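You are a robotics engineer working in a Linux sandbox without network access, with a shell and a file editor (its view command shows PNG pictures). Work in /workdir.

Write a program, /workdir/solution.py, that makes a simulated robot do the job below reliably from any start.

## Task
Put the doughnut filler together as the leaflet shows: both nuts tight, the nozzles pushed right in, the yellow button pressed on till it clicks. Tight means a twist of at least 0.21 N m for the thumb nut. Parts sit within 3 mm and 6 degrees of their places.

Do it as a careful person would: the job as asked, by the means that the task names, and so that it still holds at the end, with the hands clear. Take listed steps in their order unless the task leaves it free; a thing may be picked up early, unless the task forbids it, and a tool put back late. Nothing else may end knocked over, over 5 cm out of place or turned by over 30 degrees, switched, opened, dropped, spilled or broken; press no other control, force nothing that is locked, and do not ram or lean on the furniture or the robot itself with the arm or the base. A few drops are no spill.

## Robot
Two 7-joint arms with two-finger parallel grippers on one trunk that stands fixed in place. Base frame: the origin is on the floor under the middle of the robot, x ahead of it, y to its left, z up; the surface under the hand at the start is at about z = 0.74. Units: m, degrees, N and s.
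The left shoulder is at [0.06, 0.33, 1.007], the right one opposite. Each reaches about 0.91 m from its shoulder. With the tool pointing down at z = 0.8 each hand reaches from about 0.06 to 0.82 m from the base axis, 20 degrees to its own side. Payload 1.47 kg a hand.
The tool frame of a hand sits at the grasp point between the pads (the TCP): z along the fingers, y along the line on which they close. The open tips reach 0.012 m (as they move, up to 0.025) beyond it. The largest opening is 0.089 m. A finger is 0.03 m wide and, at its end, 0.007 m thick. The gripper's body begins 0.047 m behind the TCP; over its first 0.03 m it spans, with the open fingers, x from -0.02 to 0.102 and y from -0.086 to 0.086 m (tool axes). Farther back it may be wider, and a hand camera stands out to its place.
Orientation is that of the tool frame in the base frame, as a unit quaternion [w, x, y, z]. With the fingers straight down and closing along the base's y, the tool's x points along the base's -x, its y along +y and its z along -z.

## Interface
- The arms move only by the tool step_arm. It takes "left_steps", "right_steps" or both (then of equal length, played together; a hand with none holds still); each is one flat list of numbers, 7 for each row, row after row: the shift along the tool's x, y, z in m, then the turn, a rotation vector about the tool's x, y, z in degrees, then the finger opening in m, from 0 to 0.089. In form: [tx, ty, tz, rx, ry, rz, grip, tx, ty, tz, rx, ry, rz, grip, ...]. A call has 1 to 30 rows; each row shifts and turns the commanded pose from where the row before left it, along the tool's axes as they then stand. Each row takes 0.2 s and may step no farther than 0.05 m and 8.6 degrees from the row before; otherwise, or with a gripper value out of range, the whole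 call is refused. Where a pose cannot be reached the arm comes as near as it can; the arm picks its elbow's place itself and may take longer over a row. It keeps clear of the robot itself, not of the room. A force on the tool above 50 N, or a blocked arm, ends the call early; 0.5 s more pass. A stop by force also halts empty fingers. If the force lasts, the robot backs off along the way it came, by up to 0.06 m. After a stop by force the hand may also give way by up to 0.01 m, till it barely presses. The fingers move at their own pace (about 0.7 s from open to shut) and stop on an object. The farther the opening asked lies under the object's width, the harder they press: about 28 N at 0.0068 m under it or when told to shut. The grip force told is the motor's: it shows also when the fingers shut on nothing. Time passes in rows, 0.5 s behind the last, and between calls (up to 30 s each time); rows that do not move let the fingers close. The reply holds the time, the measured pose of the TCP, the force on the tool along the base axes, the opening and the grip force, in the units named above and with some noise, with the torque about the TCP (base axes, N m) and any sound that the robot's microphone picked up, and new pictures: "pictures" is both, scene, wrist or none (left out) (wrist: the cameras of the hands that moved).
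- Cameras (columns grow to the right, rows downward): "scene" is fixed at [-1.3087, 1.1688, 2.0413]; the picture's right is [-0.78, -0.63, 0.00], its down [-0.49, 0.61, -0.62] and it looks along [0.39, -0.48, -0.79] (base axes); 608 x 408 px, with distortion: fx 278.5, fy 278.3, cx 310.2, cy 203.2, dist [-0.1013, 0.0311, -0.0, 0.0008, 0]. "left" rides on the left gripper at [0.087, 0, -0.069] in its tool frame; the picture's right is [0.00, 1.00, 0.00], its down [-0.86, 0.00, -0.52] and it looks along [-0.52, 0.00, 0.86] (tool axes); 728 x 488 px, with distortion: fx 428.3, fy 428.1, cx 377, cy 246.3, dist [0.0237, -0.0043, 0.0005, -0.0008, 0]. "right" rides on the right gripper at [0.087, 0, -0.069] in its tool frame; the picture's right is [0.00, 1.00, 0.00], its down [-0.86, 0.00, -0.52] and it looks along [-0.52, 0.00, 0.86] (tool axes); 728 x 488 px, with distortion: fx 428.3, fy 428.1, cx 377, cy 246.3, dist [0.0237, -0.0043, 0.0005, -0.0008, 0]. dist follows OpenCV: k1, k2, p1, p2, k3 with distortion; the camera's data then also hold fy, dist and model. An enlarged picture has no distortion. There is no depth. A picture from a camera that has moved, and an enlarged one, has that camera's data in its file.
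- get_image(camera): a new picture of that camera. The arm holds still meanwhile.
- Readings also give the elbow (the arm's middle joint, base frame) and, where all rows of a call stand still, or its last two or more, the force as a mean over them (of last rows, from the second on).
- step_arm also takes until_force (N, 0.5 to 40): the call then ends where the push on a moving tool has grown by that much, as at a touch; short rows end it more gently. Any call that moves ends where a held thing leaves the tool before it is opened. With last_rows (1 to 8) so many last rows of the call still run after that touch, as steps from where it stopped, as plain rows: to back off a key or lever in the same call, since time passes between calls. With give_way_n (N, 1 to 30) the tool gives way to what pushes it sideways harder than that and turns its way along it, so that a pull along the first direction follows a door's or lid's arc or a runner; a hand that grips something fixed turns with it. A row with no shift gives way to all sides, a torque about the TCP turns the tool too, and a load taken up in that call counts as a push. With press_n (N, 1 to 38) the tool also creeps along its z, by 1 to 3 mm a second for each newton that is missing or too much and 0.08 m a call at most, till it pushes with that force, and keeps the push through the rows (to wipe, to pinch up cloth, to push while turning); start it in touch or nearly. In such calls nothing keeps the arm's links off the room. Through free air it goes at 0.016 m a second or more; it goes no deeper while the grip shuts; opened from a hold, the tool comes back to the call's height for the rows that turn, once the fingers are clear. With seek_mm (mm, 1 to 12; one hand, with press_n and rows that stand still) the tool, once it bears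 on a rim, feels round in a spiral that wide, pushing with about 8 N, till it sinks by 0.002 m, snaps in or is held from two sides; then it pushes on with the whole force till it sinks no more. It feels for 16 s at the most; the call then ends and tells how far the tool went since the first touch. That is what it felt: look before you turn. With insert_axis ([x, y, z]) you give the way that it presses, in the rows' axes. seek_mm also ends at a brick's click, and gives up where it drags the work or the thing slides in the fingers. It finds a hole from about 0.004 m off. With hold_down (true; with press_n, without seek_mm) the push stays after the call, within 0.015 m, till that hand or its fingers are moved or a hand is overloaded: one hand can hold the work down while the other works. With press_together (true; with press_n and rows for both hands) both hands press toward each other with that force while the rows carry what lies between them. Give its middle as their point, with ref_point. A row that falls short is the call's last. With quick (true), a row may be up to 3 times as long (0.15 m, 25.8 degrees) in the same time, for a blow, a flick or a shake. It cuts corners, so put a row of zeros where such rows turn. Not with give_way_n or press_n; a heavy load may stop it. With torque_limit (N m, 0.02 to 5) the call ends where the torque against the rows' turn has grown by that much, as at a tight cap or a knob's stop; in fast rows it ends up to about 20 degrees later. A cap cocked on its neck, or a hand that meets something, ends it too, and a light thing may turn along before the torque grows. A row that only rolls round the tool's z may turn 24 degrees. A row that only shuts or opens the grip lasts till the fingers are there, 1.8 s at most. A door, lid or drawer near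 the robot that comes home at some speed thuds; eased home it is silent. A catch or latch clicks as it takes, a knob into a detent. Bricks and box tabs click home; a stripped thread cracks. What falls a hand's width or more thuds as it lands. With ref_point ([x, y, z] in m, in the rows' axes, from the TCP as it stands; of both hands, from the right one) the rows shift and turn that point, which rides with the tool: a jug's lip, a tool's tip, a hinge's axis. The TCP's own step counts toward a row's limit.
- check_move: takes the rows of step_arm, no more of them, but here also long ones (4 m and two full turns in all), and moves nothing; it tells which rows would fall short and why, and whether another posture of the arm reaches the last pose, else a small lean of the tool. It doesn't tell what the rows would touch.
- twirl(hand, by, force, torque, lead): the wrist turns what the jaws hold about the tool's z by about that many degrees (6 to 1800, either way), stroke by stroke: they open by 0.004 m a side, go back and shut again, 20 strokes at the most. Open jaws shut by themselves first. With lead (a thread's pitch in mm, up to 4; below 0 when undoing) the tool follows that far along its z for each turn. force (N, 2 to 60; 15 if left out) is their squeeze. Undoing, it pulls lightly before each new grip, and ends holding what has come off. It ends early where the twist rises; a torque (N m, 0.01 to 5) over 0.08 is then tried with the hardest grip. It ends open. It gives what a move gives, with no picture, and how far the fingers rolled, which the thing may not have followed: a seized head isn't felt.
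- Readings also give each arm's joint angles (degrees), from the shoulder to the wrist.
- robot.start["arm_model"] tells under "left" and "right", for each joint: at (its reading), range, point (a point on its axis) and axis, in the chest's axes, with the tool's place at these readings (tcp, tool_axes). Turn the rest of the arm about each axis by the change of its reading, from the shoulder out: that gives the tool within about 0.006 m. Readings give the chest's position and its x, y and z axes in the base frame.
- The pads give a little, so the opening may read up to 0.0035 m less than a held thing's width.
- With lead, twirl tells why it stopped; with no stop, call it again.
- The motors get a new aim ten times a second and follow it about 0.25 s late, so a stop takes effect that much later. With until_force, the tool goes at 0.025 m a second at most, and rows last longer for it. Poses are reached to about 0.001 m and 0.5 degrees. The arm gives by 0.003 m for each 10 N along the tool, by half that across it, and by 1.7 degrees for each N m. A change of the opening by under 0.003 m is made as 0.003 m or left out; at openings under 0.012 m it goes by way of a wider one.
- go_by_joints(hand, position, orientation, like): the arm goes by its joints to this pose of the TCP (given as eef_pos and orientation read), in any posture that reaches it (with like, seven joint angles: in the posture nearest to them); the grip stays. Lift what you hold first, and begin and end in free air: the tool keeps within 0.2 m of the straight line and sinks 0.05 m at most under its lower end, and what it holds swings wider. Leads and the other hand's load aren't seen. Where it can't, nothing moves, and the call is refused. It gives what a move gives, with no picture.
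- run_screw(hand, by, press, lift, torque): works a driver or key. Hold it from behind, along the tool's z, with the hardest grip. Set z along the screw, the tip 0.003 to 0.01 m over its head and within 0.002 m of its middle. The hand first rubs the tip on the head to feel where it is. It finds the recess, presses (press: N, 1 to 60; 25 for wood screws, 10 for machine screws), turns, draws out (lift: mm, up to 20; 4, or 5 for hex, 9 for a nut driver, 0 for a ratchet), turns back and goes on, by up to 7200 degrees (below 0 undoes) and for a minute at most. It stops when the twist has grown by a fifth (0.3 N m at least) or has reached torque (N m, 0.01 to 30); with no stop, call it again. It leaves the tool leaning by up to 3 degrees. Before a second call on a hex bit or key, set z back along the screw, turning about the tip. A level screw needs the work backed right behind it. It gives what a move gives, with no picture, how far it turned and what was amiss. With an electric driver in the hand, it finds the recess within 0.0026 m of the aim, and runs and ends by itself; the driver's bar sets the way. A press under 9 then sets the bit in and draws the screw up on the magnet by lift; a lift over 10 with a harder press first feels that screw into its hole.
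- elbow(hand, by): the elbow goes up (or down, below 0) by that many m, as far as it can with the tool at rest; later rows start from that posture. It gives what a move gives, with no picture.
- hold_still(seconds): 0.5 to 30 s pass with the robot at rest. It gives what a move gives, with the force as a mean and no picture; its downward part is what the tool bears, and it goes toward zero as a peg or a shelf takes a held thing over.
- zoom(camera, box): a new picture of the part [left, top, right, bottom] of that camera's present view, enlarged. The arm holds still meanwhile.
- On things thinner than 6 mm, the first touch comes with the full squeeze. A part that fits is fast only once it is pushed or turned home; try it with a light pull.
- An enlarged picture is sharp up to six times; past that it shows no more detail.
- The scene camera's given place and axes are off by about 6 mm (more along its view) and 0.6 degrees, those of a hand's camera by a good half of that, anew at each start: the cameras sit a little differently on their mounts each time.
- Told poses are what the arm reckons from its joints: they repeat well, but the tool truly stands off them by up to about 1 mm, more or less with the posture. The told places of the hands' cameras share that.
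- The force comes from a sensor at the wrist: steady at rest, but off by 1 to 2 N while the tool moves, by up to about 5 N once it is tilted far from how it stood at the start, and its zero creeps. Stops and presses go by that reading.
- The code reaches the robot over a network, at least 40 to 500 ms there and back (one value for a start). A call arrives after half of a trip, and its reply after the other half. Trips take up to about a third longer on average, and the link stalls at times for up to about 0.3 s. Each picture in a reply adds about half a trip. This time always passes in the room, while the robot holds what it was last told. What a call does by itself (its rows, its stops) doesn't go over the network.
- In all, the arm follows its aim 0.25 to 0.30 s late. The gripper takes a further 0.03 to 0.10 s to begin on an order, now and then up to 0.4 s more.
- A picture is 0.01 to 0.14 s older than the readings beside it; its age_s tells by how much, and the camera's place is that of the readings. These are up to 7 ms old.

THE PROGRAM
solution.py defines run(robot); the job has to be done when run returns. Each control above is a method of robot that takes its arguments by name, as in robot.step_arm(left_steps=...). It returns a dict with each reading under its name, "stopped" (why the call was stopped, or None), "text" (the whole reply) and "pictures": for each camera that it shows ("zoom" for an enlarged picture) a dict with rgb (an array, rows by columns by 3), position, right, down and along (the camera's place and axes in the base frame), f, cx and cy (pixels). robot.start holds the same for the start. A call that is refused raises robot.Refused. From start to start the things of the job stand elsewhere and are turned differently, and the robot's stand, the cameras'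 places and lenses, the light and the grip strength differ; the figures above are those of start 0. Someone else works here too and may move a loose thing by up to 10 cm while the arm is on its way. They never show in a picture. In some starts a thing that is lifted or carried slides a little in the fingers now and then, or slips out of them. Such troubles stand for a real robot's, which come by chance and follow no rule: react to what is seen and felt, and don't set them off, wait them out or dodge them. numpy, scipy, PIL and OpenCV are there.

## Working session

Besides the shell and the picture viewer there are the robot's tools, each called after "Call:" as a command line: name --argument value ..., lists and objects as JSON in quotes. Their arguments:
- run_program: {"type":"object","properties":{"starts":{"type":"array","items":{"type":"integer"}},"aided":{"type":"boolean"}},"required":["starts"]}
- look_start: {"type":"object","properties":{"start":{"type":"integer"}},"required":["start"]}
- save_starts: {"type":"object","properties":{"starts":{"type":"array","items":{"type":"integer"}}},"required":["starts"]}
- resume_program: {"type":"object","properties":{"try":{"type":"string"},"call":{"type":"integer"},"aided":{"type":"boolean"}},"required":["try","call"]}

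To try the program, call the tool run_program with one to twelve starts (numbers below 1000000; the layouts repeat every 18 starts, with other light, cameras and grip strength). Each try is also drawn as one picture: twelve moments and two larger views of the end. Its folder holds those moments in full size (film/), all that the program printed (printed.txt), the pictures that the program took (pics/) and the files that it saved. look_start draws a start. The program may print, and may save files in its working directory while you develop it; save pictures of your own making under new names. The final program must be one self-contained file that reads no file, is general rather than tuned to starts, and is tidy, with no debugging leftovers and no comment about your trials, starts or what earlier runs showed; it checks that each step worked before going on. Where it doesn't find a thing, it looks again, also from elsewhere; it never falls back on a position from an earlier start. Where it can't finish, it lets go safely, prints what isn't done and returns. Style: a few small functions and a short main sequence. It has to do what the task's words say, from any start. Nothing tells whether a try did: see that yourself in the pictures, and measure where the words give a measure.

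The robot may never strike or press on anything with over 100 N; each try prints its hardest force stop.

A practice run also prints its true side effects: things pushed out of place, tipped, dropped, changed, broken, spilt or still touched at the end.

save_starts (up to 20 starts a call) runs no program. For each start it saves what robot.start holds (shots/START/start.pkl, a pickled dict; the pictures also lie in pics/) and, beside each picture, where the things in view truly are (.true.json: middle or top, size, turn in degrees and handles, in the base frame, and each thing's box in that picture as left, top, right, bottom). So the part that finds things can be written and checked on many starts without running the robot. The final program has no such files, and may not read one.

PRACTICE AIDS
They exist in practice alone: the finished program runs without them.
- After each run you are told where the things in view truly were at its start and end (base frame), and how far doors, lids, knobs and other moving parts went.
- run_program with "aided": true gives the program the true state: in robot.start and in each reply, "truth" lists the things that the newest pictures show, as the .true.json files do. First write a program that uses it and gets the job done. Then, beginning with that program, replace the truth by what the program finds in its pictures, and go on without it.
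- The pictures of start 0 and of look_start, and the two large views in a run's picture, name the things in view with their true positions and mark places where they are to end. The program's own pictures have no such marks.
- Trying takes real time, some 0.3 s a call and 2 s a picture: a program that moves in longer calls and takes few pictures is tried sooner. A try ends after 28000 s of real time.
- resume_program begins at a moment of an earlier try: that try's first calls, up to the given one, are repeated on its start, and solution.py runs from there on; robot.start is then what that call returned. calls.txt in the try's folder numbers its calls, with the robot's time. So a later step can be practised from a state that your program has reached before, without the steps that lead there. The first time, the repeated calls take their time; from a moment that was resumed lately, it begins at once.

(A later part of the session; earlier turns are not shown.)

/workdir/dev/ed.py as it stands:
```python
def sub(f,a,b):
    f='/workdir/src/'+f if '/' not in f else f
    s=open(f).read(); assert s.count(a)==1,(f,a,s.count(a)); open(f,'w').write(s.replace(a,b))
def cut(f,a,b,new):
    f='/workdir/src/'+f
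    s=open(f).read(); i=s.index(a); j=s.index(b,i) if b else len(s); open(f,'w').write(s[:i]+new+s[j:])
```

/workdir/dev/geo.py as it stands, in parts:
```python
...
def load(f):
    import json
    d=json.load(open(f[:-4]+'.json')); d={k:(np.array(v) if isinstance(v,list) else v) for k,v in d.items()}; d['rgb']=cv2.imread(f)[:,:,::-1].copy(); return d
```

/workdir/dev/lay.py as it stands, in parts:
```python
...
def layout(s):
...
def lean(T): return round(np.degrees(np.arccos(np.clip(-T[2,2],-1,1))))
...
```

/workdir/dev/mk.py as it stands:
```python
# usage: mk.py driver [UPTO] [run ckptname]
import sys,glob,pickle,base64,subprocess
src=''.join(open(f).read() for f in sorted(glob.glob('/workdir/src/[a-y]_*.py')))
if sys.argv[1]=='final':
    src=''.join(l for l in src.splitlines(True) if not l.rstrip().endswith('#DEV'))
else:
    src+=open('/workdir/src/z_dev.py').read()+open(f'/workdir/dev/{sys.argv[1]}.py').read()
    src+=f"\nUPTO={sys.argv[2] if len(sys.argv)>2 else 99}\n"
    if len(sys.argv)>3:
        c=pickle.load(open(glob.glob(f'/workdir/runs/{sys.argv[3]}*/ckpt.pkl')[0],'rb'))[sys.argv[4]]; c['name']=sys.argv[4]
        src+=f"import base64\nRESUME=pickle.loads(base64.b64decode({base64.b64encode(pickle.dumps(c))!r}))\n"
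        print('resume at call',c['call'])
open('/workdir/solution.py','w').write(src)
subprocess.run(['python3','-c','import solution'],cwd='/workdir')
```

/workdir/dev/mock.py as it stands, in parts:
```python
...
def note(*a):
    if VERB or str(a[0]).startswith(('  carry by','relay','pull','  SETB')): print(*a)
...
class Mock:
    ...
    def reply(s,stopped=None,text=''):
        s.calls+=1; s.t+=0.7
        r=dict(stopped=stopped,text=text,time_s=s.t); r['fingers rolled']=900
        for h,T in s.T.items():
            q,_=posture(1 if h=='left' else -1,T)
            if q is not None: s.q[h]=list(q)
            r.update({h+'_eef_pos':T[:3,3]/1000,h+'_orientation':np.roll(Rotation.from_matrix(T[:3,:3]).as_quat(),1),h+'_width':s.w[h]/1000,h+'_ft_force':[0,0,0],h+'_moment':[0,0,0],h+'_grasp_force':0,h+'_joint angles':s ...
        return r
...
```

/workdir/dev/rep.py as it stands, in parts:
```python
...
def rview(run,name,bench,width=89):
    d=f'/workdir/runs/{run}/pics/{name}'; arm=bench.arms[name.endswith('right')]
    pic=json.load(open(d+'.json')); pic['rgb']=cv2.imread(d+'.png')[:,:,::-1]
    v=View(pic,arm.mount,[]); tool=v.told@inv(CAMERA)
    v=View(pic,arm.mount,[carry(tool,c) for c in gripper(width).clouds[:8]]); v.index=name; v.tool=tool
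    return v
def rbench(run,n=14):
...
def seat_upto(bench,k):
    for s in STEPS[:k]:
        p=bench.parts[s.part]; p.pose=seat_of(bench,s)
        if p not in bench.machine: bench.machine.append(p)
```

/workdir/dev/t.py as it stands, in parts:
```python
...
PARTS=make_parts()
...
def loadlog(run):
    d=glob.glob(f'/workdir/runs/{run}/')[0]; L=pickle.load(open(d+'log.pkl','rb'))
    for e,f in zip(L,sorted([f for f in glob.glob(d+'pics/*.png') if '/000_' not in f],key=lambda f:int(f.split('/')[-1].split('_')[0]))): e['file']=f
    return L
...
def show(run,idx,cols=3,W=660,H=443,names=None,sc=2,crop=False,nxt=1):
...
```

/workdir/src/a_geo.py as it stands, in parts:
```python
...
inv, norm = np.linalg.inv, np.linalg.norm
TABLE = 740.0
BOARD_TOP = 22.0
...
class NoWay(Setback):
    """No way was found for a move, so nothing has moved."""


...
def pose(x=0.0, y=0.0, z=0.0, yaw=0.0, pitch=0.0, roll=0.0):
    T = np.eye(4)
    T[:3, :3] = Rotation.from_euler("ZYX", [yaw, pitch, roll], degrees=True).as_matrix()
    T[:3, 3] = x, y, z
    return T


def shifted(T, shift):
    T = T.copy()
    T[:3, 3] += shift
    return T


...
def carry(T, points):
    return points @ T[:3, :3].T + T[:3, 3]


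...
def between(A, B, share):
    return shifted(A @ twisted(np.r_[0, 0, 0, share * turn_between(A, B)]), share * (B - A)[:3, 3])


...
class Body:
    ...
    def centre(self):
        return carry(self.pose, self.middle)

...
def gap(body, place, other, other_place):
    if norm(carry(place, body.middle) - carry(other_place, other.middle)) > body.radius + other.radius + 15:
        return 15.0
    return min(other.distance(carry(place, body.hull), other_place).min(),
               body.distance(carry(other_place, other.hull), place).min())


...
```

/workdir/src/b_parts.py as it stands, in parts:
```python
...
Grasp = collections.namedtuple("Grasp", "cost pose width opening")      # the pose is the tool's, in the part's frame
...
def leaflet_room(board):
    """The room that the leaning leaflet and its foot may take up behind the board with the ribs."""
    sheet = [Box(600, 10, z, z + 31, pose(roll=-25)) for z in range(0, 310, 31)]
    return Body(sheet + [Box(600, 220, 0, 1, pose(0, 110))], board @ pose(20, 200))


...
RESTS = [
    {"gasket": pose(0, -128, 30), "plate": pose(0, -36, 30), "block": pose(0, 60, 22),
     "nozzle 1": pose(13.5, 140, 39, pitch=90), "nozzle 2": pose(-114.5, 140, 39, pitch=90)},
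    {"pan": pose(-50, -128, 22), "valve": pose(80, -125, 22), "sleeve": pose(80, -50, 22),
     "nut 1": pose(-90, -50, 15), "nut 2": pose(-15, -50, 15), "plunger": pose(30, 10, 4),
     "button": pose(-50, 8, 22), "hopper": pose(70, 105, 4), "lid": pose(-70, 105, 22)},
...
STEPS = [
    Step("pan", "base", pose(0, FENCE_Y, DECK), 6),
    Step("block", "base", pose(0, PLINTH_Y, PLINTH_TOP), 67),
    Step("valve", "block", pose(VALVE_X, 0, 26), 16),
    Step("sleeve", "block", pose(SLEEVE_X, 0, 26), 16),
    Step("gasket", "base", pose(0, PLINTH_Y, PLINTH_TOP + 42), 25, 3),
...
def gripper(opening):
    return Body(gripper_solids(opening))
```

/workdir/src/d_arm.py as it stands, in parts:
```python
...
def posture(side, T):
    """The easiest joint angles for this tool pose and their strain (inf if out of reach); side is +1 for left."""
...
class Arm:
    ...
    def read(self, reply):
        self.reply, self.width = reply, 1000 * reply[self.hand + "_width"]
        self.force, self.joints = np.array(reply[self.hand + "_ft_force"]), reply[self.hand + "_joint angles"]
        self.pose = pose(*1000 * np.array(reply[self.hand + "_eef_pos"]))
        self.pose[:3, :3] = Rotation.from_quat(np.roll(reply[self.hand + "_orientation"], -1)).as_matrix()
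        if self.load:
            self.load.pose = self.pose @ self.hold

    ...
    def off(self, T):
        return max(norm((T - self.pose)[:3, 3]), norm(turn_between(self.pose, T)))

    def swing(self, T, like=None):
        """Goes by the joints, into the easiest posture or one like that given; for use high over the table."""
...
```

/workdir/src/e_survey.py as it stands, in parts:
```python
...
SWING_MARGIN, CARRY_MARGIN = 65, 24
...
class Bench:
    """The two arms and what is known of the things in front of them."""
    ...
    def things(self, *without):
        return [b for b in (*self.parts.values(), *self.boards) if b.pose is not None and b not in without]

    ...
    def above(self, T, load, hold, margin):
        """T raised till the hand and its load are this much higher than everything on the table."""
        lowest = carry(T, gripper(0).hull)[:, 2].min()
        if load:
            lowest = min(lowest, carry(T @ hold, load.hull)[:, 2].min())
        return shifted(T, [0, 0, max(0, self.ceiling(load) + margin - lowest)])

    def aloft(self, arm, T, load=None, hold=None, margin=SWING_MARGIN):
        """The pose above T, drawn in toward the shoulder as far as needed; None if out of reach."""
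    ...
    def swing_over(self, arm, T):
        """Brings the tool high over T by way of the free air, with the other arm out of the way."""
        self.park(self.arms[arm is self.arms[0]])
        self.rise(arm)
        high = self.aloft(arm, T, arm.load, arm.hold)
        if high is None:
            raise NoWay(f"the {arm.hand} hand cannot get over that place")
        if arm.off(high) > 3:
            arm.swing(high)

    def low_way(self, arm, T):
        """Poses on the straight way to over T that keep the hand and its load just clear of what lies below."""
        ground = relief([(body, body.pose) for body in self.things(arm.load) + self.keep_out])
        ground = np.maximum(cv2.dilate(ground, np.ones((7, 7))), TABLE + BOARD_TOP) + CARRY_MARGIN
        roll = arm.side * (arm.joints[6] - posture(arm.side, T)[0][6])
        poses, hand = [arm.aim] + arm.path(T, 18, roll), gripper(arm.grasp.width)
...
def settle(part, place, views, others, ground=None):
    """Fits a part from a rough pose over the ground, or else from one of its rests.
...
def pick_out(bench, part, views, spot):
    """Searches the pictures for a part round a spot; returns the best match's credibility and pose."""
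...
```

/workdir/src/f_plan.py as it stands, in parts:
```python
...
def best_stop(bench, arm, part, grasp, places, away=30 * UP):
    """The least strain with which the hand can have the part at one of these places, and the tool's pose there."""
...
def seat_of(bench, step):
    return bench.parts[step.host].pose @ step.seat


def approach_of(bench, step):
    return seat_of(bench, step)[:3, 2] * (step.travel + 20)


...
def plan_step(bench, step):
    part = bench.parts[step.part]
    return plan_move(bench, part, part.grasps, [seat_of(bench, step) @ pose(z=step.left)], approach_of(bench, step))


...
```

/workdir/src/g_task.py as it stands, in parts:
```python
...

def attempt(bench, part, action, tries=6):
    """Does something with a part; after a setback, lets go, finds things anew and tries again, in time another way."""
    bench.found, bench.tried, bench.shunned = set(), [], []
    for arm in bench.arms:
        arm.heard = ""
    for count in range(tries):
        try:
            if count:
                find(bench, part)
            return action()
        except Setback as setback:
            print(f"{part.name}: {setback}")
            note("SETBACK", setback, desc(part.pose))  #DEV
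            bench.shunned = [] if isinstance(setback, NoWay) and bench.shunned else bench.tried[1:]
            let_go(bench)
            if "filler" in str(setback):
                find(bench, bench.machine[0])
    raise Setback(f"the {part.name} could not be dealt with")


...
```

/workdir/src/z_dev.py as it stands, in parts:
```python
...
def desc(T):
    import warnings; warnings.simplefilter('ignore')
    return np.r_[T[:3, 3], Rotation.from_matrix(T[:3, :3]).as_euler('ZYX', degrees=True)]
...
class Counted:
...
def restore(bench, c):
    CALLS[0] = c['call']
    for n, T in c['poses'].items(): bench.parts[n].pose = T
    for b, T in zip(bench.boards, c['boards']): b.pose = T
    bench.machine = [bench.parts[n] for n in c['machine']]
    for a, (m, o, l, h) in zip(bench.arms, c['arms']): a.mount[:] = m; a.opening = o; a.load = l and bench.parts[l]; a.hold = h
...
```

```bash
cd /workdir; cat > /tmp/q.py <<'EOF'
exec(open('/workdir/dev/t.py').read())
show('039_start224',[100,102,104,105,106,107,108,112,125],cols=3,W=620,H=416,names=['hopper'],nxt=1)
EOF
OMP_NUM_THREADS=1 python3 /tmp/q.py; sed -n 1,131p src/b_parts.py
```

```text
# ---------------------------------------------------------------- the parts

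DOWN = pose(pitch=180)                  # fingers straight down
STUD_X, PLINTH_Y, PLINTH_TOP, STUD_TOP = 78.0, 40.0, 60.0, 127.0
VALVE_X, SLEEVE_X, PORT_X, PORT_Z = -34.0, 40.0, 32.0, 15.0
FENCE_Y, DECK = -40.0, 28.0


Grasp = collections.namedtuple("Grasp", "cost pose width opening")      # the pose is the tool's, in the part's frame


class Part(Body):
    """A piece of the filler, with its origin in the middle of its underside.

    It is pinched across `width` at one of `spots`, which then lies one of `depths` behind the fingertips.
    Lying badly, it is taken by one of its `spares`: a width and a frame with its y across that width.
    It fits in so many `ways` round its axis, it can rest at these `tilts`, and it may have a telling `hue`.
    """

    def __init__(self, name, solids, width, spots, depths, spares=(), ways=24, leans=range(-60, 61, 15), rolls=(0,),
                 tilts=(0,), hue=None, spacing=1.5, margin=14):
        super().__init__(solids, spacing=spacing)
        self.name, self.width, self.spares, self.ways, self.tilts, self.hue = name, width, spares, ways, tilts, hue
        self.spots, self.depths, self.leans, self.rolls, self.margin = spots, depths, leans, rolls, margin
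        self.turns = np.array([pose(yaw=360 * k / ways) for k in range(ways)])

    def alike(self, place):
        return place @ self.turns

    def pinch(self, cost, frame, width, depth, offset, margin):
        """A list with the grasp down this frame's z in it; empty if the hand would touch the part elsewhere."""
        T = frame @ DOWN @ pose(offset, 0, depth - fingertip(width))
        clear = width < 5 or gap(self, np.eye(4), gripper(width + 3), T) > 0
        return [Grasp(cost + abs(offset) / 20, T, width, width + (margin if width > 10 else 22))] * int(clear)

    def grasps(self):
        """The grasps for fitting the part, the plainest first."""
        found, (offsets, flips) = [], ((0, 10, -10), (0,)) if self.ways > 2 else ((0,), (0, 180)[:3 - self.ways])
        for spot, lean, roll, depth, offset, flip in itertools.product(
                self.spots, self.leans, self.rolls, self.depths, offsets, flips):
            cost = (norm(np.subtract(spot, self.spots[0])) + abs(depth - self.depths[0])) / 20
            cost += (abs(roll) + min(abs(lean), abs(abs(lean) - 90) + 15)) / 30 + 3 * (depth < 2)
            found += self.pinch(cost, pose(*spot, flip, lean, roll), self.width, depth, offset, self.margin)
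        return sorted(found, key=lambda grasp: grasp.cost)

    def spare_grasps(self):
        found = []
        for (rank, (width, frame)), lean, depth, offset, flip in itertools.product(
                enumerate(self.spares), range(0, 360, 15), (12, 6, 3), (0, 6, -6, 11, -11), (0, 180)):
            cost = (12 - depth + 2 * rank) / 20
            found += self.pinch(cost, frame @ pose(0, 0, 0, flip, lean), width, depth, offset, 10)
        return sorted(found, key=lambda grasp: grasp.cost)


def holes(z, valve_radius):
    radii = {-STUD_X: 4.5, VALVE_X: valve_radius, SLEEVE_X: 13.4, STUD_X: 4.5}
    return [Cone(radius, z, at=pose(x)) for x, radius in radii.items()]


def make_base():
    solids = [Box(216.7, 156.6, 0, DECK, faint=2), Box(182, 53.4, DECK, PLINTH_TOP, pose(0, PLINTH_Y), faint=2)]
    for side in (-1, 1):
        solids += turned((3.9, PLINTH_TOP), (3.9, STUD_TOP - 1.2), (2.9, STUD_TOP), at=pose(side * STUD_X, PLINTH_Y))
        solids.append(Box(2.4, 63.5, DECK, DECK + 6, pose(side * 62.5, FENCE_Y)))
        solids += [Box(32, 2.4, DECK, DECK + 6, pose(side * 46, FENCE_Y + y)) for y in (-30.5, 30.5)]
    spots = [(x, PLINTH_Y, PLINTH_TOP - 10) for x in (0, -25, 25)]
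    return Part("base", solids, 56, spots, (10, 5), (), 1, (0, 15, -15, 30, -30), (0, 6, -6, 12, -12), spacing=4)


def make_parts():
    ports = [Cone(5.2, 0, at=pose(x, -28, PORT_Z, roll=90)) for x in (-PORT_X, PORT_X)]
    collar = [Cone(18.3, 8, 18.3, 23.6, pose(VALVE_X)), Cone(13.4, 23.6, at=pose(VALVE_X))]
    pan = [Box(length, width, 0, 20, pose(side * x, side * y), faint=2)
           for length, width, x, y in ((120, 1.2, 0, 27.4), (1.2, 56, 59.4, 0)) for side in (-1, 1)]
    pan.append(Box(116, 52, 0, 3.5, faint=3))
    valve = turned((8, 0), (9.7, 2.3), (9.7, 8), (5.9, 10.1), (5.9, 26))
    sleeve = turned((12.4, 0), (12.4, 31.6)) + [Cone(8.2, 31.6), Cone(8.2, 0)]
    nut = turned((8.2, 0), (8.2, 17.5)) + turned((14.4, 17.5), (14.4, 27.5), (12.2, 29.8), lobes=0.55) + [Cone(4, 0)]
    nozzle = turned((3, 0), (5, 6), (5, 20), (8.5, 20), (8.5, 42), (3.5, 46), (3.5, 91))
    plunger = turned((7.6, 0), (7.6, 85), (4.9, 85), (4.9, 96.5))
    button = turned((11.5, 0), (11.5, 14.5), (18.6, 16.1), (18.6, 24.8), (0.1, 28))
    hopper = turned((11, 0), (13, 2), (13, 18), (18.3, 18), (18.3, 36), (48, 79.8), (48, 146)) + [Cone(46.2, 146)]
    lid = turned((45, 0), (45, 6), (49, 6), (49, 9), (7, 9), (7, 23), (14, 23), (14, 34), (0.1, 37))
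    flat, along = dict(leans=range(-45, 46, 15), spacing=3), (0, -25, 25, -50, 50)

    def ends(width, x, z, roll=0):
        return [(width, pose(side * x, 0, z, roll=roll)) for side in (-1, 1)]

    def stub(width, z, length):
        return [(width, pose(z=z)), (length, pose(z=length / 2, roll=90))]

    parts = [
        make_base(),
        Part("pan", pan, 56, [(x, 0, 20) for x in along[:3]], (12, 7),
             ends(56, 40, 10) + ends(20, 40, 10, 90), 2, tilts=(0, 90, 180), **flat),
        Part("block", [Box(184, 56, 0, 42)] + holes(42, 10.4) + ports, 56, [(x, 0, 30) for x in along], (18, 8),
             ends(56, 40, 21) + ends(42, 40, 21, 90), 1, tilts=(0, 90, 180, 270), **flat),
        Part("valve", valve, 12, [(0, 0, 22), (0, 0, 24)], (4.5, 9), stub(19.4, 5, 26), tilts=(0, 102), hue=0),
        Part("sleeve", sleeve, 25, [(0, 0, 25), (0, 0, 18)], (7, 4), stub(25, 7, 31.6), tilts=(0, 90)),
        Part("gasket", [Box(184, 52, 0, 3)] + holes(3, 10.3), 52, [(x, 0, 1.5) for x in along], (4, 1),
             ends(52, 70, 3.5), 1, hue=22, **flat),
        Part("plate", [Box(184, 56, 0, 8)] + holes(8, 13.4) + collar, 56, [(x, 0, 4) for x in along], (5, 2),
             ends(56, 40, 4) + ends(56, 70, 4), 1, tilts=(0, 180), **flat),
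        *(Part(f"nut {n}", nut, 28.5, [(0, 0, 23)], (4.5, 9), stub(16.4, 7, 29.8), tilts=(0, 71, 90, 180))
          for n in (1, 2)),
        *(Part(f"nozzle {n}", nozzle, 17, [(0, 0, 40.5)], (7, 11, 4), [(10, pose(z=10)), (7, pose(z=75))], 72,
               [*range(-150, -29, 15), *range(30, 151, 15)], tilts=(90,), margin=8) for n in (1, 2)),
        Part("plunger", plunger, 15.2, [(0, 0, 72), (0, 0, 55)], (12, 5), [(15.2, pose(z=z)) for z in (35, 12)],
             tilts=(0, 90)),
        Part("button", button, 38, [(0, 0, 20)], (10, 5), stub(23, 6, 28), tilts=(0, 65, 90, 180), hue=50, spacing=2),
        Part("hopper", hopper, 4, [(0, 45.6, 128), (0, -45.6, 128)], (16, 8), [(36.6, pose(z=27)), (26, pose(z=12))],
             tilts=(0, 65, 90, 180), spacing=4),
        Part("lid", lid, 28, [(0, 0, 28)], (11, 5), [(9, pose(40, 0, 4.5, roll=90))], tilts=(0, 144), spacing=3),
    ]
    return {part.name: part for part in parts}


def make_boards():
    """The drying boards: one has ribs and cradles, the other holes."""
    ribs = [Box(8, 60, BOARD_TOP, 30, pose(x, y)) for x in (-61, 61) for y in (-36, -128)]
    cradles = [Box(6, width, z0, z1, pose(x, 140 + y)) for x in (-106.5, -53.5, 21.5, 75)
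               for width, y, z0, z1 in ((24, 0, BOARD_TOP, 34), (6, -9, 34, 41), (6, 9, 34, 41))]
    sockets = [Cone(radius, BOARD_TOP, at=pose(x, y))
               for radius, x, y in ((9, -90, -50), (9, -15, -50), (8.5, 30, 10), (14, 70, 105))]
    return [Body([Box(250, 330, 0, BOARD_TOP), *fittings], spacing=4) for fittings in (ribs + cradles, sockets)]
```

View /workdir/dev/a.png

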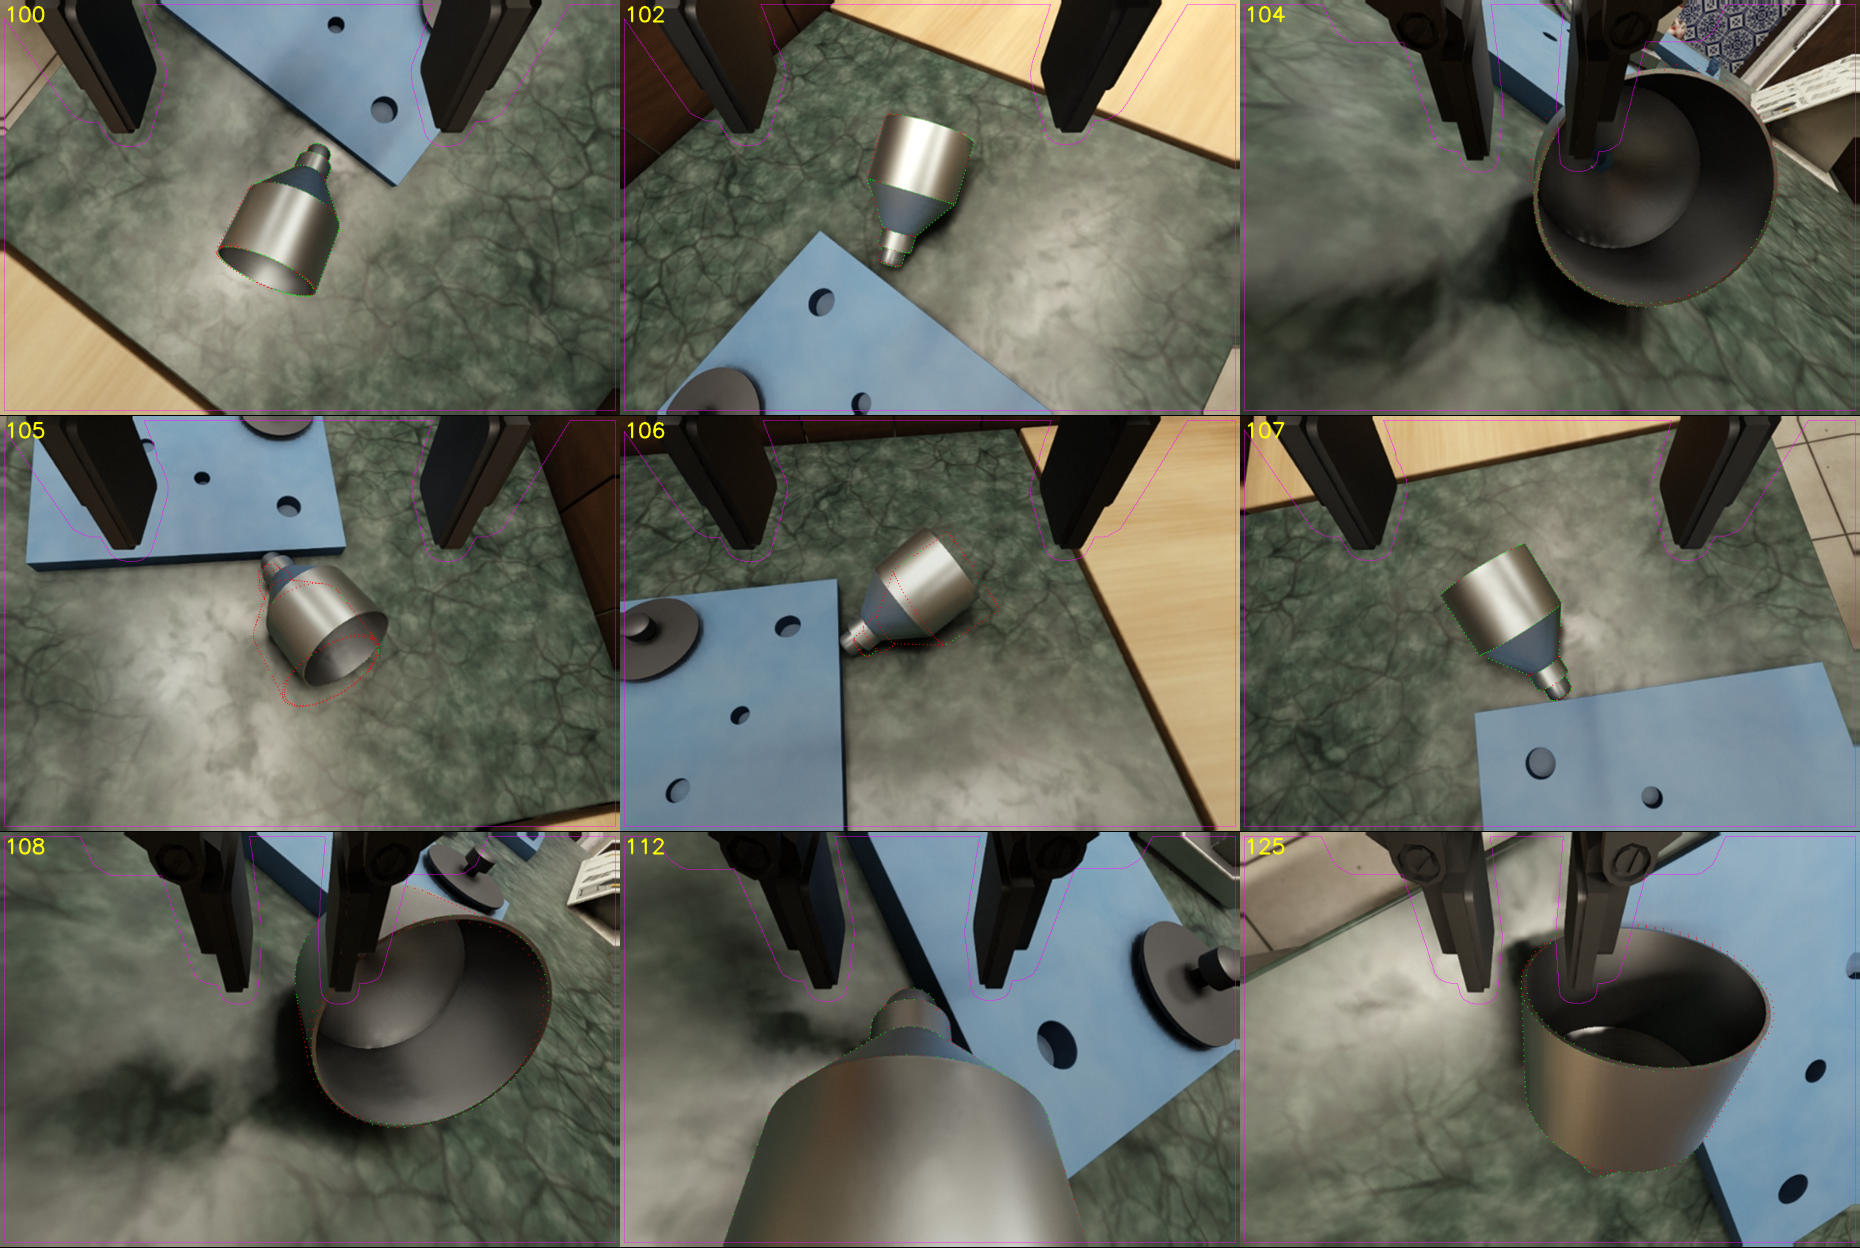

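```bash
cd /workdir; grep -h -A3 "pick hopper" runs/0[23]*/notes.txt runs/0[12]*/printed.txt 2>/dev/null | grep -E "pick hopper|gripped|met " | sed 's/^\[[^]]*\] *//' | awk '/pick/{if(l)print l; l=$3" lean "$5" q "$9} /gripped/{l=l" w "$2} /^met/{l=l" MET"} END{print l}' | awk '{print $3, $6, $7}' | sort -n | uniq -c | awk '{printf "%s| ", $0}'; echo; sed -n '/^def fingertip/,$p' src/b_parts.py; cat > /tmp/q.py <<'EOF'
exec(open('/workdir/dev/lay.py').read().split("if __name__")[0])
h=PARTS['hopper']
def ext(g):
    P=carry(g.pose,np.vstack(gripper(4).clouds)); P=P[(P[:,2]<146)]
    return P[:,0].min(),P[:,0].max(),146-P[:,2].min()
for g in h.grasps:
    if g.pose[1,3]>0: print('%.2f'%g.cost,'lean %.0f'%np.degrees(np.arctan2(g.pose[0,2],-g.pose[2,2])),np.array(ext(g)).round(),end=' | ')
L=loadlog('039_start224')
print()
for i in (104,108,125,130):
    e=L[i]; T=inv(e['poses']['hopper'])@e['pose']@pose(z=50); y=np.degrees(np.arctan2(T[1,1],T[0,1]))-90; T=pose(yaw=-y)@T
    print(i,'lean %.0f'%np.degrees(np.arctan2(T[0,2],-T[2,2])),np.array(ext(Grasp(0,T,4,26))).round())
EOF
OMP_NUM_THREADS=1 python3 /tmp/q.py; cat dev/lay.py | head -50
```

```text
      5 0  |       1 0 w 5.2|       4 0 w 5.7|       5 0 w 5.8999999999999995|       6 0 w 6.0|       1 0 w 6.1000000000000005|       3 0 w 6.3|       9 0 w 6.4|      13 0 w 6.5|       1 10 w 8.7|       4 15  |       1 15 MET |       1 15 w 6.0|       1 15 w 6.4|       2 15 w 6.8|       1 15 w 6.8999999999999995|       1 15 w 7.2|       1 15 w 7.3|       1 24 w 0.0|       1 26 w 36.4|       1 26 w 8.8|       1 30 w 8.1|       1 30 w 9.2|       1 31 MET |       1 31 w 10.4|       1 31 w 9.2|       1 35 w 8.7|       1 35 w 8.8|       1 37 w 7.3|       1 37 w 7.5|       1 37 w 7.6|       1 37 w 8.0|       1 38 w 7.6|       1 51 w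 6.8|       1 51 w 7.2|       1 52 w 7.2| 
def fingertip(opening):
    """How far the tips reach beyond the TCP; they swing forward as they close."""
    return np.sqrt(55 ** 2 - (opening / 2 - 9) ** 2) - 30


@functools.lru_cache(None)
def gripper(opening):
    return Body(gripper_solids(opening))
0.00 lean 0 [-15.  15.  34.] | 0.40 lean 0 [-15.  15.  26.] | 0.50 lean 15 [-20.  19.  37.] | 0.50 lean 0 [-25.   5.  34.] | 0.50 lean 0 [-5. 25. 34.] | 0.50 lean -15 [-19.  20.  37.] | 0.90 lean 15 [-20.  17.  30.] | 0.90 lean 0 [-25.   5.  26.] | 0.90 lean 0 [-5. 25. 26.] | 0.90 lean -15 [-17.  20.  30.] | 1.00 lean 30 [-138.   21.   39.] | 1.00 lean 15 [-30.   9.  40.] | 1.00 lean 15 [-9. 28. 35.] | 1.00 lean -15 [-28.   9.  35.] | 1.00 lean -15 [-9. 30. 40.] | 1.00 lean -30 [-21.  26.  39.] | 1.40 lean 30 [-139.   17.   32.] | 1.40 lean 15 [-30.   7.  32.] | 1.40 lean 15 [-10.  26.  27.] | 1.40 lean -15 [-26.  10.  27.] | 1.40 lean -15 [-7. 30. 32.] | 1.40 lean -30 [-17.  25.  32.] | 1.50 lean 60 [-152.   21.   81.] | 1.50 lean 45 [-157.   22.   49.] | 1.50 lean 30 [-149.   12.   44.] | 1.50 lean 30 [-127.   30.   34.] | 1.50 lean -30 [-30.  15.  34.] | 1.50 lean -30 [-12.  37.  44.] | 1.50 lean -45 [-22.  38.  40.] | 1.50 lean -60 [-21. 145.  39.] | 1.90 lean 60 [-159.   14.   77.] | 1.90 lean 45 [-163.   16.   43.] | 1.90 lean 30 [-150.    8.   37.] | 1.90 lean 30 [-128.   26.   27.] | 1.90 lean -30 [-26.  14.  27.] | 1.90 lean -30 [-8. 39. 37.] | 1.90 lean -45 [-16.  39.  34.] | 1.90 lean -60 [-14. 152.  35.] | 2.00 lean 60 [-157.   16.   89.] | 2.00 lean 60 [-147.   26.   72.] | 2.00 lean 45 [-164.   15.   56.] | 2.00 lean 45 [-150.   29.   42.] | 2.00 lean -45 [-29.  22.  33.] | 2.00 lean -45 [-15. 117.  47.] | 2.00 lean -60 [-26. 129.  30.] | 2.00 lean -60 [-16. 150.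  48.] | 2.40 lean 60 [-164.    9.   85.] | 2.40 lean 60 [-154.   19.   68.] | 2.40 lean 45 [-170.    9.   50.] | 2.40 lean 45 [-156.   23.   36.] | 2.40 lean -45 [-23.  24.  27.] | 2.40 lean -45 [ -9. 118.  41.] | 2.40 lean -60 [-19. 132.  26.] | 2.40 lean -60 [ -9. 157.  44.] | 
104 lean -45 [-22.  38.  40.]
108 lean -60 [-22. 145.  39.]
125 lean 15 [-20.  18.  37.]
130 lean 15 [-20.  19.  37.]
exec(open('/workdir/dev/t.py').read())
def layout(s):
    th={}
    for f in glob.glob(f'/workdir/shots/{s}/pics/*.true.json'):
        for t in json.load(open(f))['things']: th[t['name']]=t
    bench=Bench(FakeRobot)
    def P(n): t=th[n]; return pose(t['centre'][0]*1000,t['centre'][1]*1000,t['foot_top_z'][0]*1000,t['yaw'])
    bench.parts['base'].pose=P('doughnut filler base')
    bench.boards[0].pose=P('pump block')@inv(RESTS[0]['block'])
    for n,k in (('drip pan','pan'),('hopper lid','lid'),('plunger button','button')):
        if n in th: bench.boards[1].pose=P(n)@inv(RESTS[1][k]); break
    for b,r in zip(bench.boards,RESTS):
        for n,T in r.items(): bench.parts[n].pose=b.pose@T
    bench.keep_out.append(leaflet_room(bench.boards[0].pose))
    return bench,th
def lean(T): return round(np.degrees(np.arccos(np.clip(-T[2,2],-1,1))))
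def plans(bench):
    out=[]; keep={n:p.pose for n,p in bench.parts.items()}
    for st in STEPS:
        part=bench.parts[st.part]; p=plan_step(bench,st)
        out.append(f"{st.part[:4]}{st.part[-1] if st.part[-1] in '12' else ''}:"+(f"{p.arm.hand[0]}{lean(part.pose@p.grasp.pose)}/{lean(p.target@p.grasp.pose)}({p.cost:.1f})" if p else 'NONE'))
        part.pose=seat_of(bench,st)
    for n,T in keep.items(): bench.parts[n].pose=T
    return ' '.join(out)
if __name__=='__main__':
  print({n:len(p.grasps) for n,p in PARTS.items()})
  for s in map(int,sys.argv[1:]):
    bench,th=layout(s); t=time.time()
    print(s,desc(bench.parts['base'].pose)[[0,1,3]].round(),plans(bench),round(time.time()-t),flush=True)
```

```bash
cd /workdir; sed -n '/^def gripper_solids/,/^def fingertip/p' src/b_parts.py; python3 - <<'EOF'
exec(open('/workdir/dev/ed.py').read())
sub('b_parts.py','''        clear = width < 5 or gap(self, np.eye(4), gripper(width + 3), T) > 0
''','''        if width < 5:       # a round wall, which curves in upon the inner finger to either side
            fingers = carry(T, np.vstack(gripper(width).clouds[:8]))
            clear = np.abs(fingers[fingers[:, 2] < self.hull[:, 2].max(), 0]).max() < 27
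        else:
            clear = gap(self, np.eye(4), gripper(width + 3), T) > 0
''')
sub('g_task.py','''def attempt(bench, part, action, tries=6):''','''def attempt(bench, part, action, tries=10):''')
sub('g_task.py','''    for count in range(tries):
        try:
''','''    for count in range(tries):
        grips = len(bench.tried)
        try:
''')
sub('g_task.py','''            bench.shunned = [] if isinstance(setback, NoWay) and bench.shunned else bench.tried[1:]
''','''            bench.shunned = bench.tried[1:] if len(bench.tried) > grips else []
''')
EOF
cat > /tmp/q.py <<'EOF'
exec(open('/workdir/dev/lay.py').read().split("if __name__")[0])
print(len(PARTS['hopper'].grasps), sorted(set(round(np.degrees(np.arctan2(g.pose[0,2],-g.pose[2,2]))) for g in PARTS['hopper'].grasps)))
for s in range(18):
    b,_=layout(s)
    if s in (5,7,8): b.parts['base'].pose=shifted(b.parts['base'].pose,[-32 if s==8 else -50,0,0])
    for st in STEPS[:13]: b.parts[st.part].pose=seat_of(b,st)
    p=plan_step(b,STEPS[13]); print(s, p and (p.arm.hand, lean(p.target@p.grasp.pose), round(p.cost,2)), end=' | ')
EOF
OMP_NUM_THREADS=1 python3 /tmp/q.py; cat dev/r7.py
```

```text
def gripper_solids(opening):
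    """Fingers, links, palm, wrist and camera in the tool frame."""
    tip, solids = fingertip(opening), []
    for side in (-1, 1):
        inner = opening / 2
        solids += [Box(30, 7, tip - 10, tip, pose(0, side * (inner + 3.5))),
                   Box(30, 13, tip - 55, tip - 10, pose(0, side * (inner + 6.5))),
                   Box(16, 26, -85, tip - 62, pose(0, side * (39 + 0.76 * inner))),
                   Box(16, 22, tip - 70, tip - 42, pose(0, side * (inner + 20)))]
    return solids + [Box(46, 112, -77, -45), Box(72, 112, -150, -77), Box(34, 36, -124, -79, pose(-44)),
                     Cone(52, -270, 52, -150), Box(84, 40, -102, -60, pose(70))]


def fingertip(opening):
40 [-45, -30, -15, 0, 15, 30, 45]
0 ('right', 0, np.float64(0.0)) | 1 ('right', 0, np.float64(0.0)) | 2 ('right', 0, np.float64(0.0)) | 3 ('right', 0, np.float64(0.0)) | 4 ('left', 0, np.float64(0.14)) | 5 ('right', 30, np.float64(1.8)) | 6 ('right', 0, np.float64(0.0)) | 7 ('right', 30, np.float64(1.81)) | 8 ('right', 15, np.float64(0.82)) | 9 ('left', 15, np.float64(0.77)) | 10 ('right', 15, np.float64(0.71)) | 11 ('right', 0, np.float64(0.0)) | 12 ('right', 0, np.float64(0.09)) | 13 ('right', 0, np.float64(0.0)) | 14 ('right', 0, np.float64(0.0)) | 15 ('right', 0, np.float64(0.0)) | 16 ('left', 0, np.float64(0.0)) | 17 ('right', 15, np.float64(0.71)) | # forced drops with the real search
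import zlib
RESUME=None; NOTWIRL=True; RNG=[None]; DROPPED=set(); PDROP=0.4
def DROP(arm,poses):
    part=arm.load
    if part.name in DROPPED or arm.origin is None: return False
    DROPPED.add(part.name)
    if RNG[0].random()>PDROP: return False
    k=max(2,int(RNG[0].uniform(0.05,1.0)*len(poses)))
    arm.follow(poses[1:k]); arm.load=None; note('  TEST DROP',part.name,'at %d/%d'%(k,len(poses)),desc(part.pose))
    arm.grip(arm.grasp.width+6)
    raise Setback(f"the {part.name} slipped out of the fingers (test)")
def run(robot):
    seed=zlib.crc32(np.ascontiguousarray(robot.start['pictures']['left']['rgb']).tobytes()); RNG[0]=np.random.default_rng(seed)
    bench=Bench(Counted(robot))
    try:
        survey(bench); checkpoint(bench,'survey')
        attempt(bench,bench.machine[0],lambda: bring_base_near(bench),3)
        for step in STEPS[:UPTO]:
            part=bench.parts[step.part]
            checkpoint(bench,step.part)
            try: attempt(bench,part,lambda: fit_part(bench,step),4)
            except Setback as e:
                note('GAVE UP',e); print('GAVE UP',e)
                if step.part in('block','sleeve','gasket','plate','plunger','hopper'): break
            if NOW[0]>2200: break
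        checkpoint(bench,'end')
    except Exception as e: traceback.print_exc(); note('CRASH',e)
    finally:
        save_log()
        try: let_go(bench)
        except Exception: traceback.print_exc()
```

```bash
cd /workdir; python3 - <<'EOF'
import pickle,numpy as np
L=pickle.load(open('runs/039_start224/log.pkl','rb'))
open('dev/r9.py','w').write(f'''
RESUME=None; NOTWIRL=False
def DROP(arm,poses): return False
HOLD=np.array({L[126]['hold'].tolist()})
def run(robot):
    bench=Bench(Counted(robot)); restore(bench,RESUME); bench.keep_out.append(leaflet_room(bench.boards[0].pose))
    arm=bench.arms[1]; part=arm.load=bench.parts['hopper']; arm.hold=HOLD; arm.opening=0; arm.grasp=Grasp(0,inv(HOLD),4,26); part.pose=arm.pose@HOLD
    step=STEPS[13]; s,T=best_stop(bench,arm,part,arm.grasp,[seat_of(bench,step)],approach_of(bench,step))
    high=bench.aloft(arm,shifted(T,approach_of(bench,step)),part,HOLD)
    print('now',desc(arm.pose),arm.joints,posture(-1,arm.pose)); print('to',desc(high),posture(-1,high))
    def tr(tag,f):
        try: f(); print(tag,'OK',desc(arm.pose),arm.joints,arm.reply['time_s']); return True
        except Setback as e: print(tag,e)
    if tr('direct',lambda: arm.swing(high)): return
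    half=bench.above(between(arm.aim,high,0.5),part,HOLD,SWING_MARGIN); print('half',desc(half),posture(-1,half))
    if tr('half',lambda: arm.swing(half)) and tr('rest',lambda: arm.swing(high)): return
    if tr('same',lambda: arm.swing(arm.aim)) and tr('rest',lambda: arm.swing(high)): return
    if tr('own',lambda: arm.swing(high,list(arm.joints))): return
''')
EOF
python3 dev/mk.py r9 99 039_start224 hopper; sed -n 505,515p runs/039_start224/calls.txt
```

```text
resume at call 408
505 1709.5 s step_arm
506 1710.9 s step_arm
507 1713.2 s step_arm
508 1714.7 s step_arm
509 1715.9 s step_arm
510 1717.8 s step_arm
511 1721.4 s step_arm
512 1723.1 s step_arm
513 1724.6 s step_arm
514 1726.0 s step_arm
515 1727.6 s go_by_joints
```

Call:
resume_program --try "039_start224" --call 511

```text
start 224: the program ran to its end; ended at 1727 s after 3 calls; force stops 0; side effects: pump hopper is still touched; picture: runs/040_start224/film.png
truly, at the start (base frame, m): doughnut filler base middle [0.644, 0.091, 0.804], turned -48.0 degrees; drip pan middle [0.564, -0.162, 0.772], turned -90.0 degrees; pump block middle [0.752, 0.368, 0.783], turned -90.0 degrees; red valve middle [0.567, -0.292, 0.775], turned -90.0 degrees; green sleeve middle [0.642, -0.292, 0.778], turned -90.0 degrees; gasket middle [0.564, 0.368, 0.771], turned -90.0 degrees; head plate middle [0.656, 0.368, 0.782], turned -90.0 degrees; custard hopper middle [0.787, -0.419, 0.781], turned -124.0 degrees; hopper lid middle [0.797, -0.142, 0.78], turned -90.0 degrees; plunger middle [0.702, -0.242, 0.792], turned -90.0 degrees; filling nozzle middle [0.832, 0.438, 0.779], turned 0.0 degrees; filling nozzle middle [0.832, 0.31, 0.779], turned 0.0 degrees; thumb nut middle [0.642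, -0.122, 0.77], turned -90.0 degrees; thumb nut middle [0.642, -0.197, 0.77], turned -90.0 degrees; plunger button middle [0.7, -0.162, 0.776], turned -90.0 degrees; drying board middle [0.692, -0.212, 0.751], turned -90.0 degrees
truly, at the end (base frame, m): doughnut filler base middle [0.612, 0.091, 0.804], turned -47.0 degrees; pump block middle [0.641, 0.118, 0.821], turned -47.0 degrees; red valve middle [0.618, 0.143, 0.839], turned -48.0 degrees; green sleeve middle [0.669, 0.089, 0.842], turned -54.0 degrees; gasket middle [0.641, 0.119, 0.843], turned -46.0 degrees; head plate middle [0.641, 0.118, 0.857], turned -47.0 degrees; custard hopper middle [0.579, 0.109, 1.075], turned 153.0 degrees; hopper lid middle [0.796, -0.139, 0.78], turned -89.0 degrees; plunger middle [0.67, 0.09, 0.874], turned -60.0 degrees; filling nozzle middle [0.623, 0.058, 0.812], turned -45.0 degrees; filling nozzle middle [0.58, 0.104, 0.812], turned -45.0 degrees; thumb nut middle [0.588, 0.175, 0.868], turned -73.0 degrees; thumb nut middle [0.695, 0.061, 0.868], turned -93.0 degrees; plunger button middle [0.67, 0.09, 0.925], turned -76.0 degrees
now [ 544.8  -400.   1065.1   -41.69  -47.51 -159.65] [-23.1, -25.5, 15.2, 149.3, -2.8, 5.2, 29.1] (array([-21.55, -25.37,  13.18, 149.21,  -6.62,   5.19,  32.  ]), np.float64(0.06040873373962477))
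to [ 536.28  120.05 1141.01 -106.63   14.87  179.95] (array([ 39.61,  33.5 ,   1.55,  45.6 ,   7.13,  88.34, 148.  ]), np.float64(0.7829874749846699))
direct go_by_joints was refused: it found no way there; nothing moved
half [ 540.54 -139.97 1110.    -73.68  -13.48 -160.99] (array([ 35.82,  -5.97,  -7.17, 106.23, -19.21,  64.51, 106.  ]), np.float64(0.11678248202924939))
half OK [ 540.1  -140.   1109.8   -74.01  -13.51 -160.87] [33.5, -6.0, -5.0, 106.4, -19.1, 64.3, 106.2] 1724.5
rest OK [ 536.1   120.3  1140.6  -106.51   15.01  179.87] [39.7, 33.3, 1.3, 46.1, 7.5, 88.0, 147.7] 1727.1
```

```bash
cd /workdir; python3 - <<'EOF'
exec(open('/workdir/dev/ed.py').read())
sub('e_survey.py','''        if arm.off(high) > 3:
            arm.swing(high)
''','''        if arm.off(high) > 3:
            try:
                arm.swing(high)
            except NoWay:
                note("  swing by halves")  #DEV
                arm.swing(self.above(between(arm.aim, high, 0.5), arm.load, arm.hold, SWING_MARGIN))
                arm.swing(high)
''')
sub('a_geo.py','"""No way was found for a move, so nothing has moved."""','"""No way was found for a move, so it was not begun."""')
EOF
cat > /tmp/q.py <<'EOF'
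exec(open('/workdir/dev/rep.py').read())
run='034_start224'; b=rbench(run); seat_upto(b,10)
p=b.parts['nozzle 2']; rest=p.pose
for ns in (['359_left','361_left','364_left'],['384_left','386_left','388_left','390_left']):
    vs=[rview(run,n,b) for n in ns]; p.pose=rest
    c,T=pick_out(b,p,vs,np.r_[p.centre()[:2],TABLE+BOARD_TOP]); print('RESULT',c,desc(inv(rest)@T))
    p.pose=T; print('plan',plan_step(b,STEPS[10]) is not None)
    q=b.parts['nozzle 1']; keep=q.pose; print('EMPTY cradle', settle(q,b.boards[0].pose@RESTS[0]['nozzle 1'],vs,b.things(q))[0]); q.pose=keep
EOF
OMP_NUM_THREADS=1 python3 /tmp/q.py | grep -v "find 0"; python3 dev/mk.py r6; OMP_NUM_THREADS=1 python3 dev/mock.py 1 12 | tail -3
```

```text
  find known nozzle 2 ['359_left', '361_left', '364_left'] [0.43 0.   0.49]
RESULT 0.4861770108819544 [-0.    1.69  0.81  0.    0.    2.5 ]
plan True
EMPTY cradle 0.11171661935526256
  find known nozzle 2 ['384_left', '386_left', '388_left', '390_left'] [0.45 0.   0.48]
RESULT 0.47969412789431987 [-0.    1.86  0.7   0.    0.    2.41]
plan True
EMPTY cradle 0.14163434118822482
   twirl left [616. 130. 899.] wrist 50 clear 15
  carry by joints
layout 12 sim 594 calls 302 cpu 10
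```

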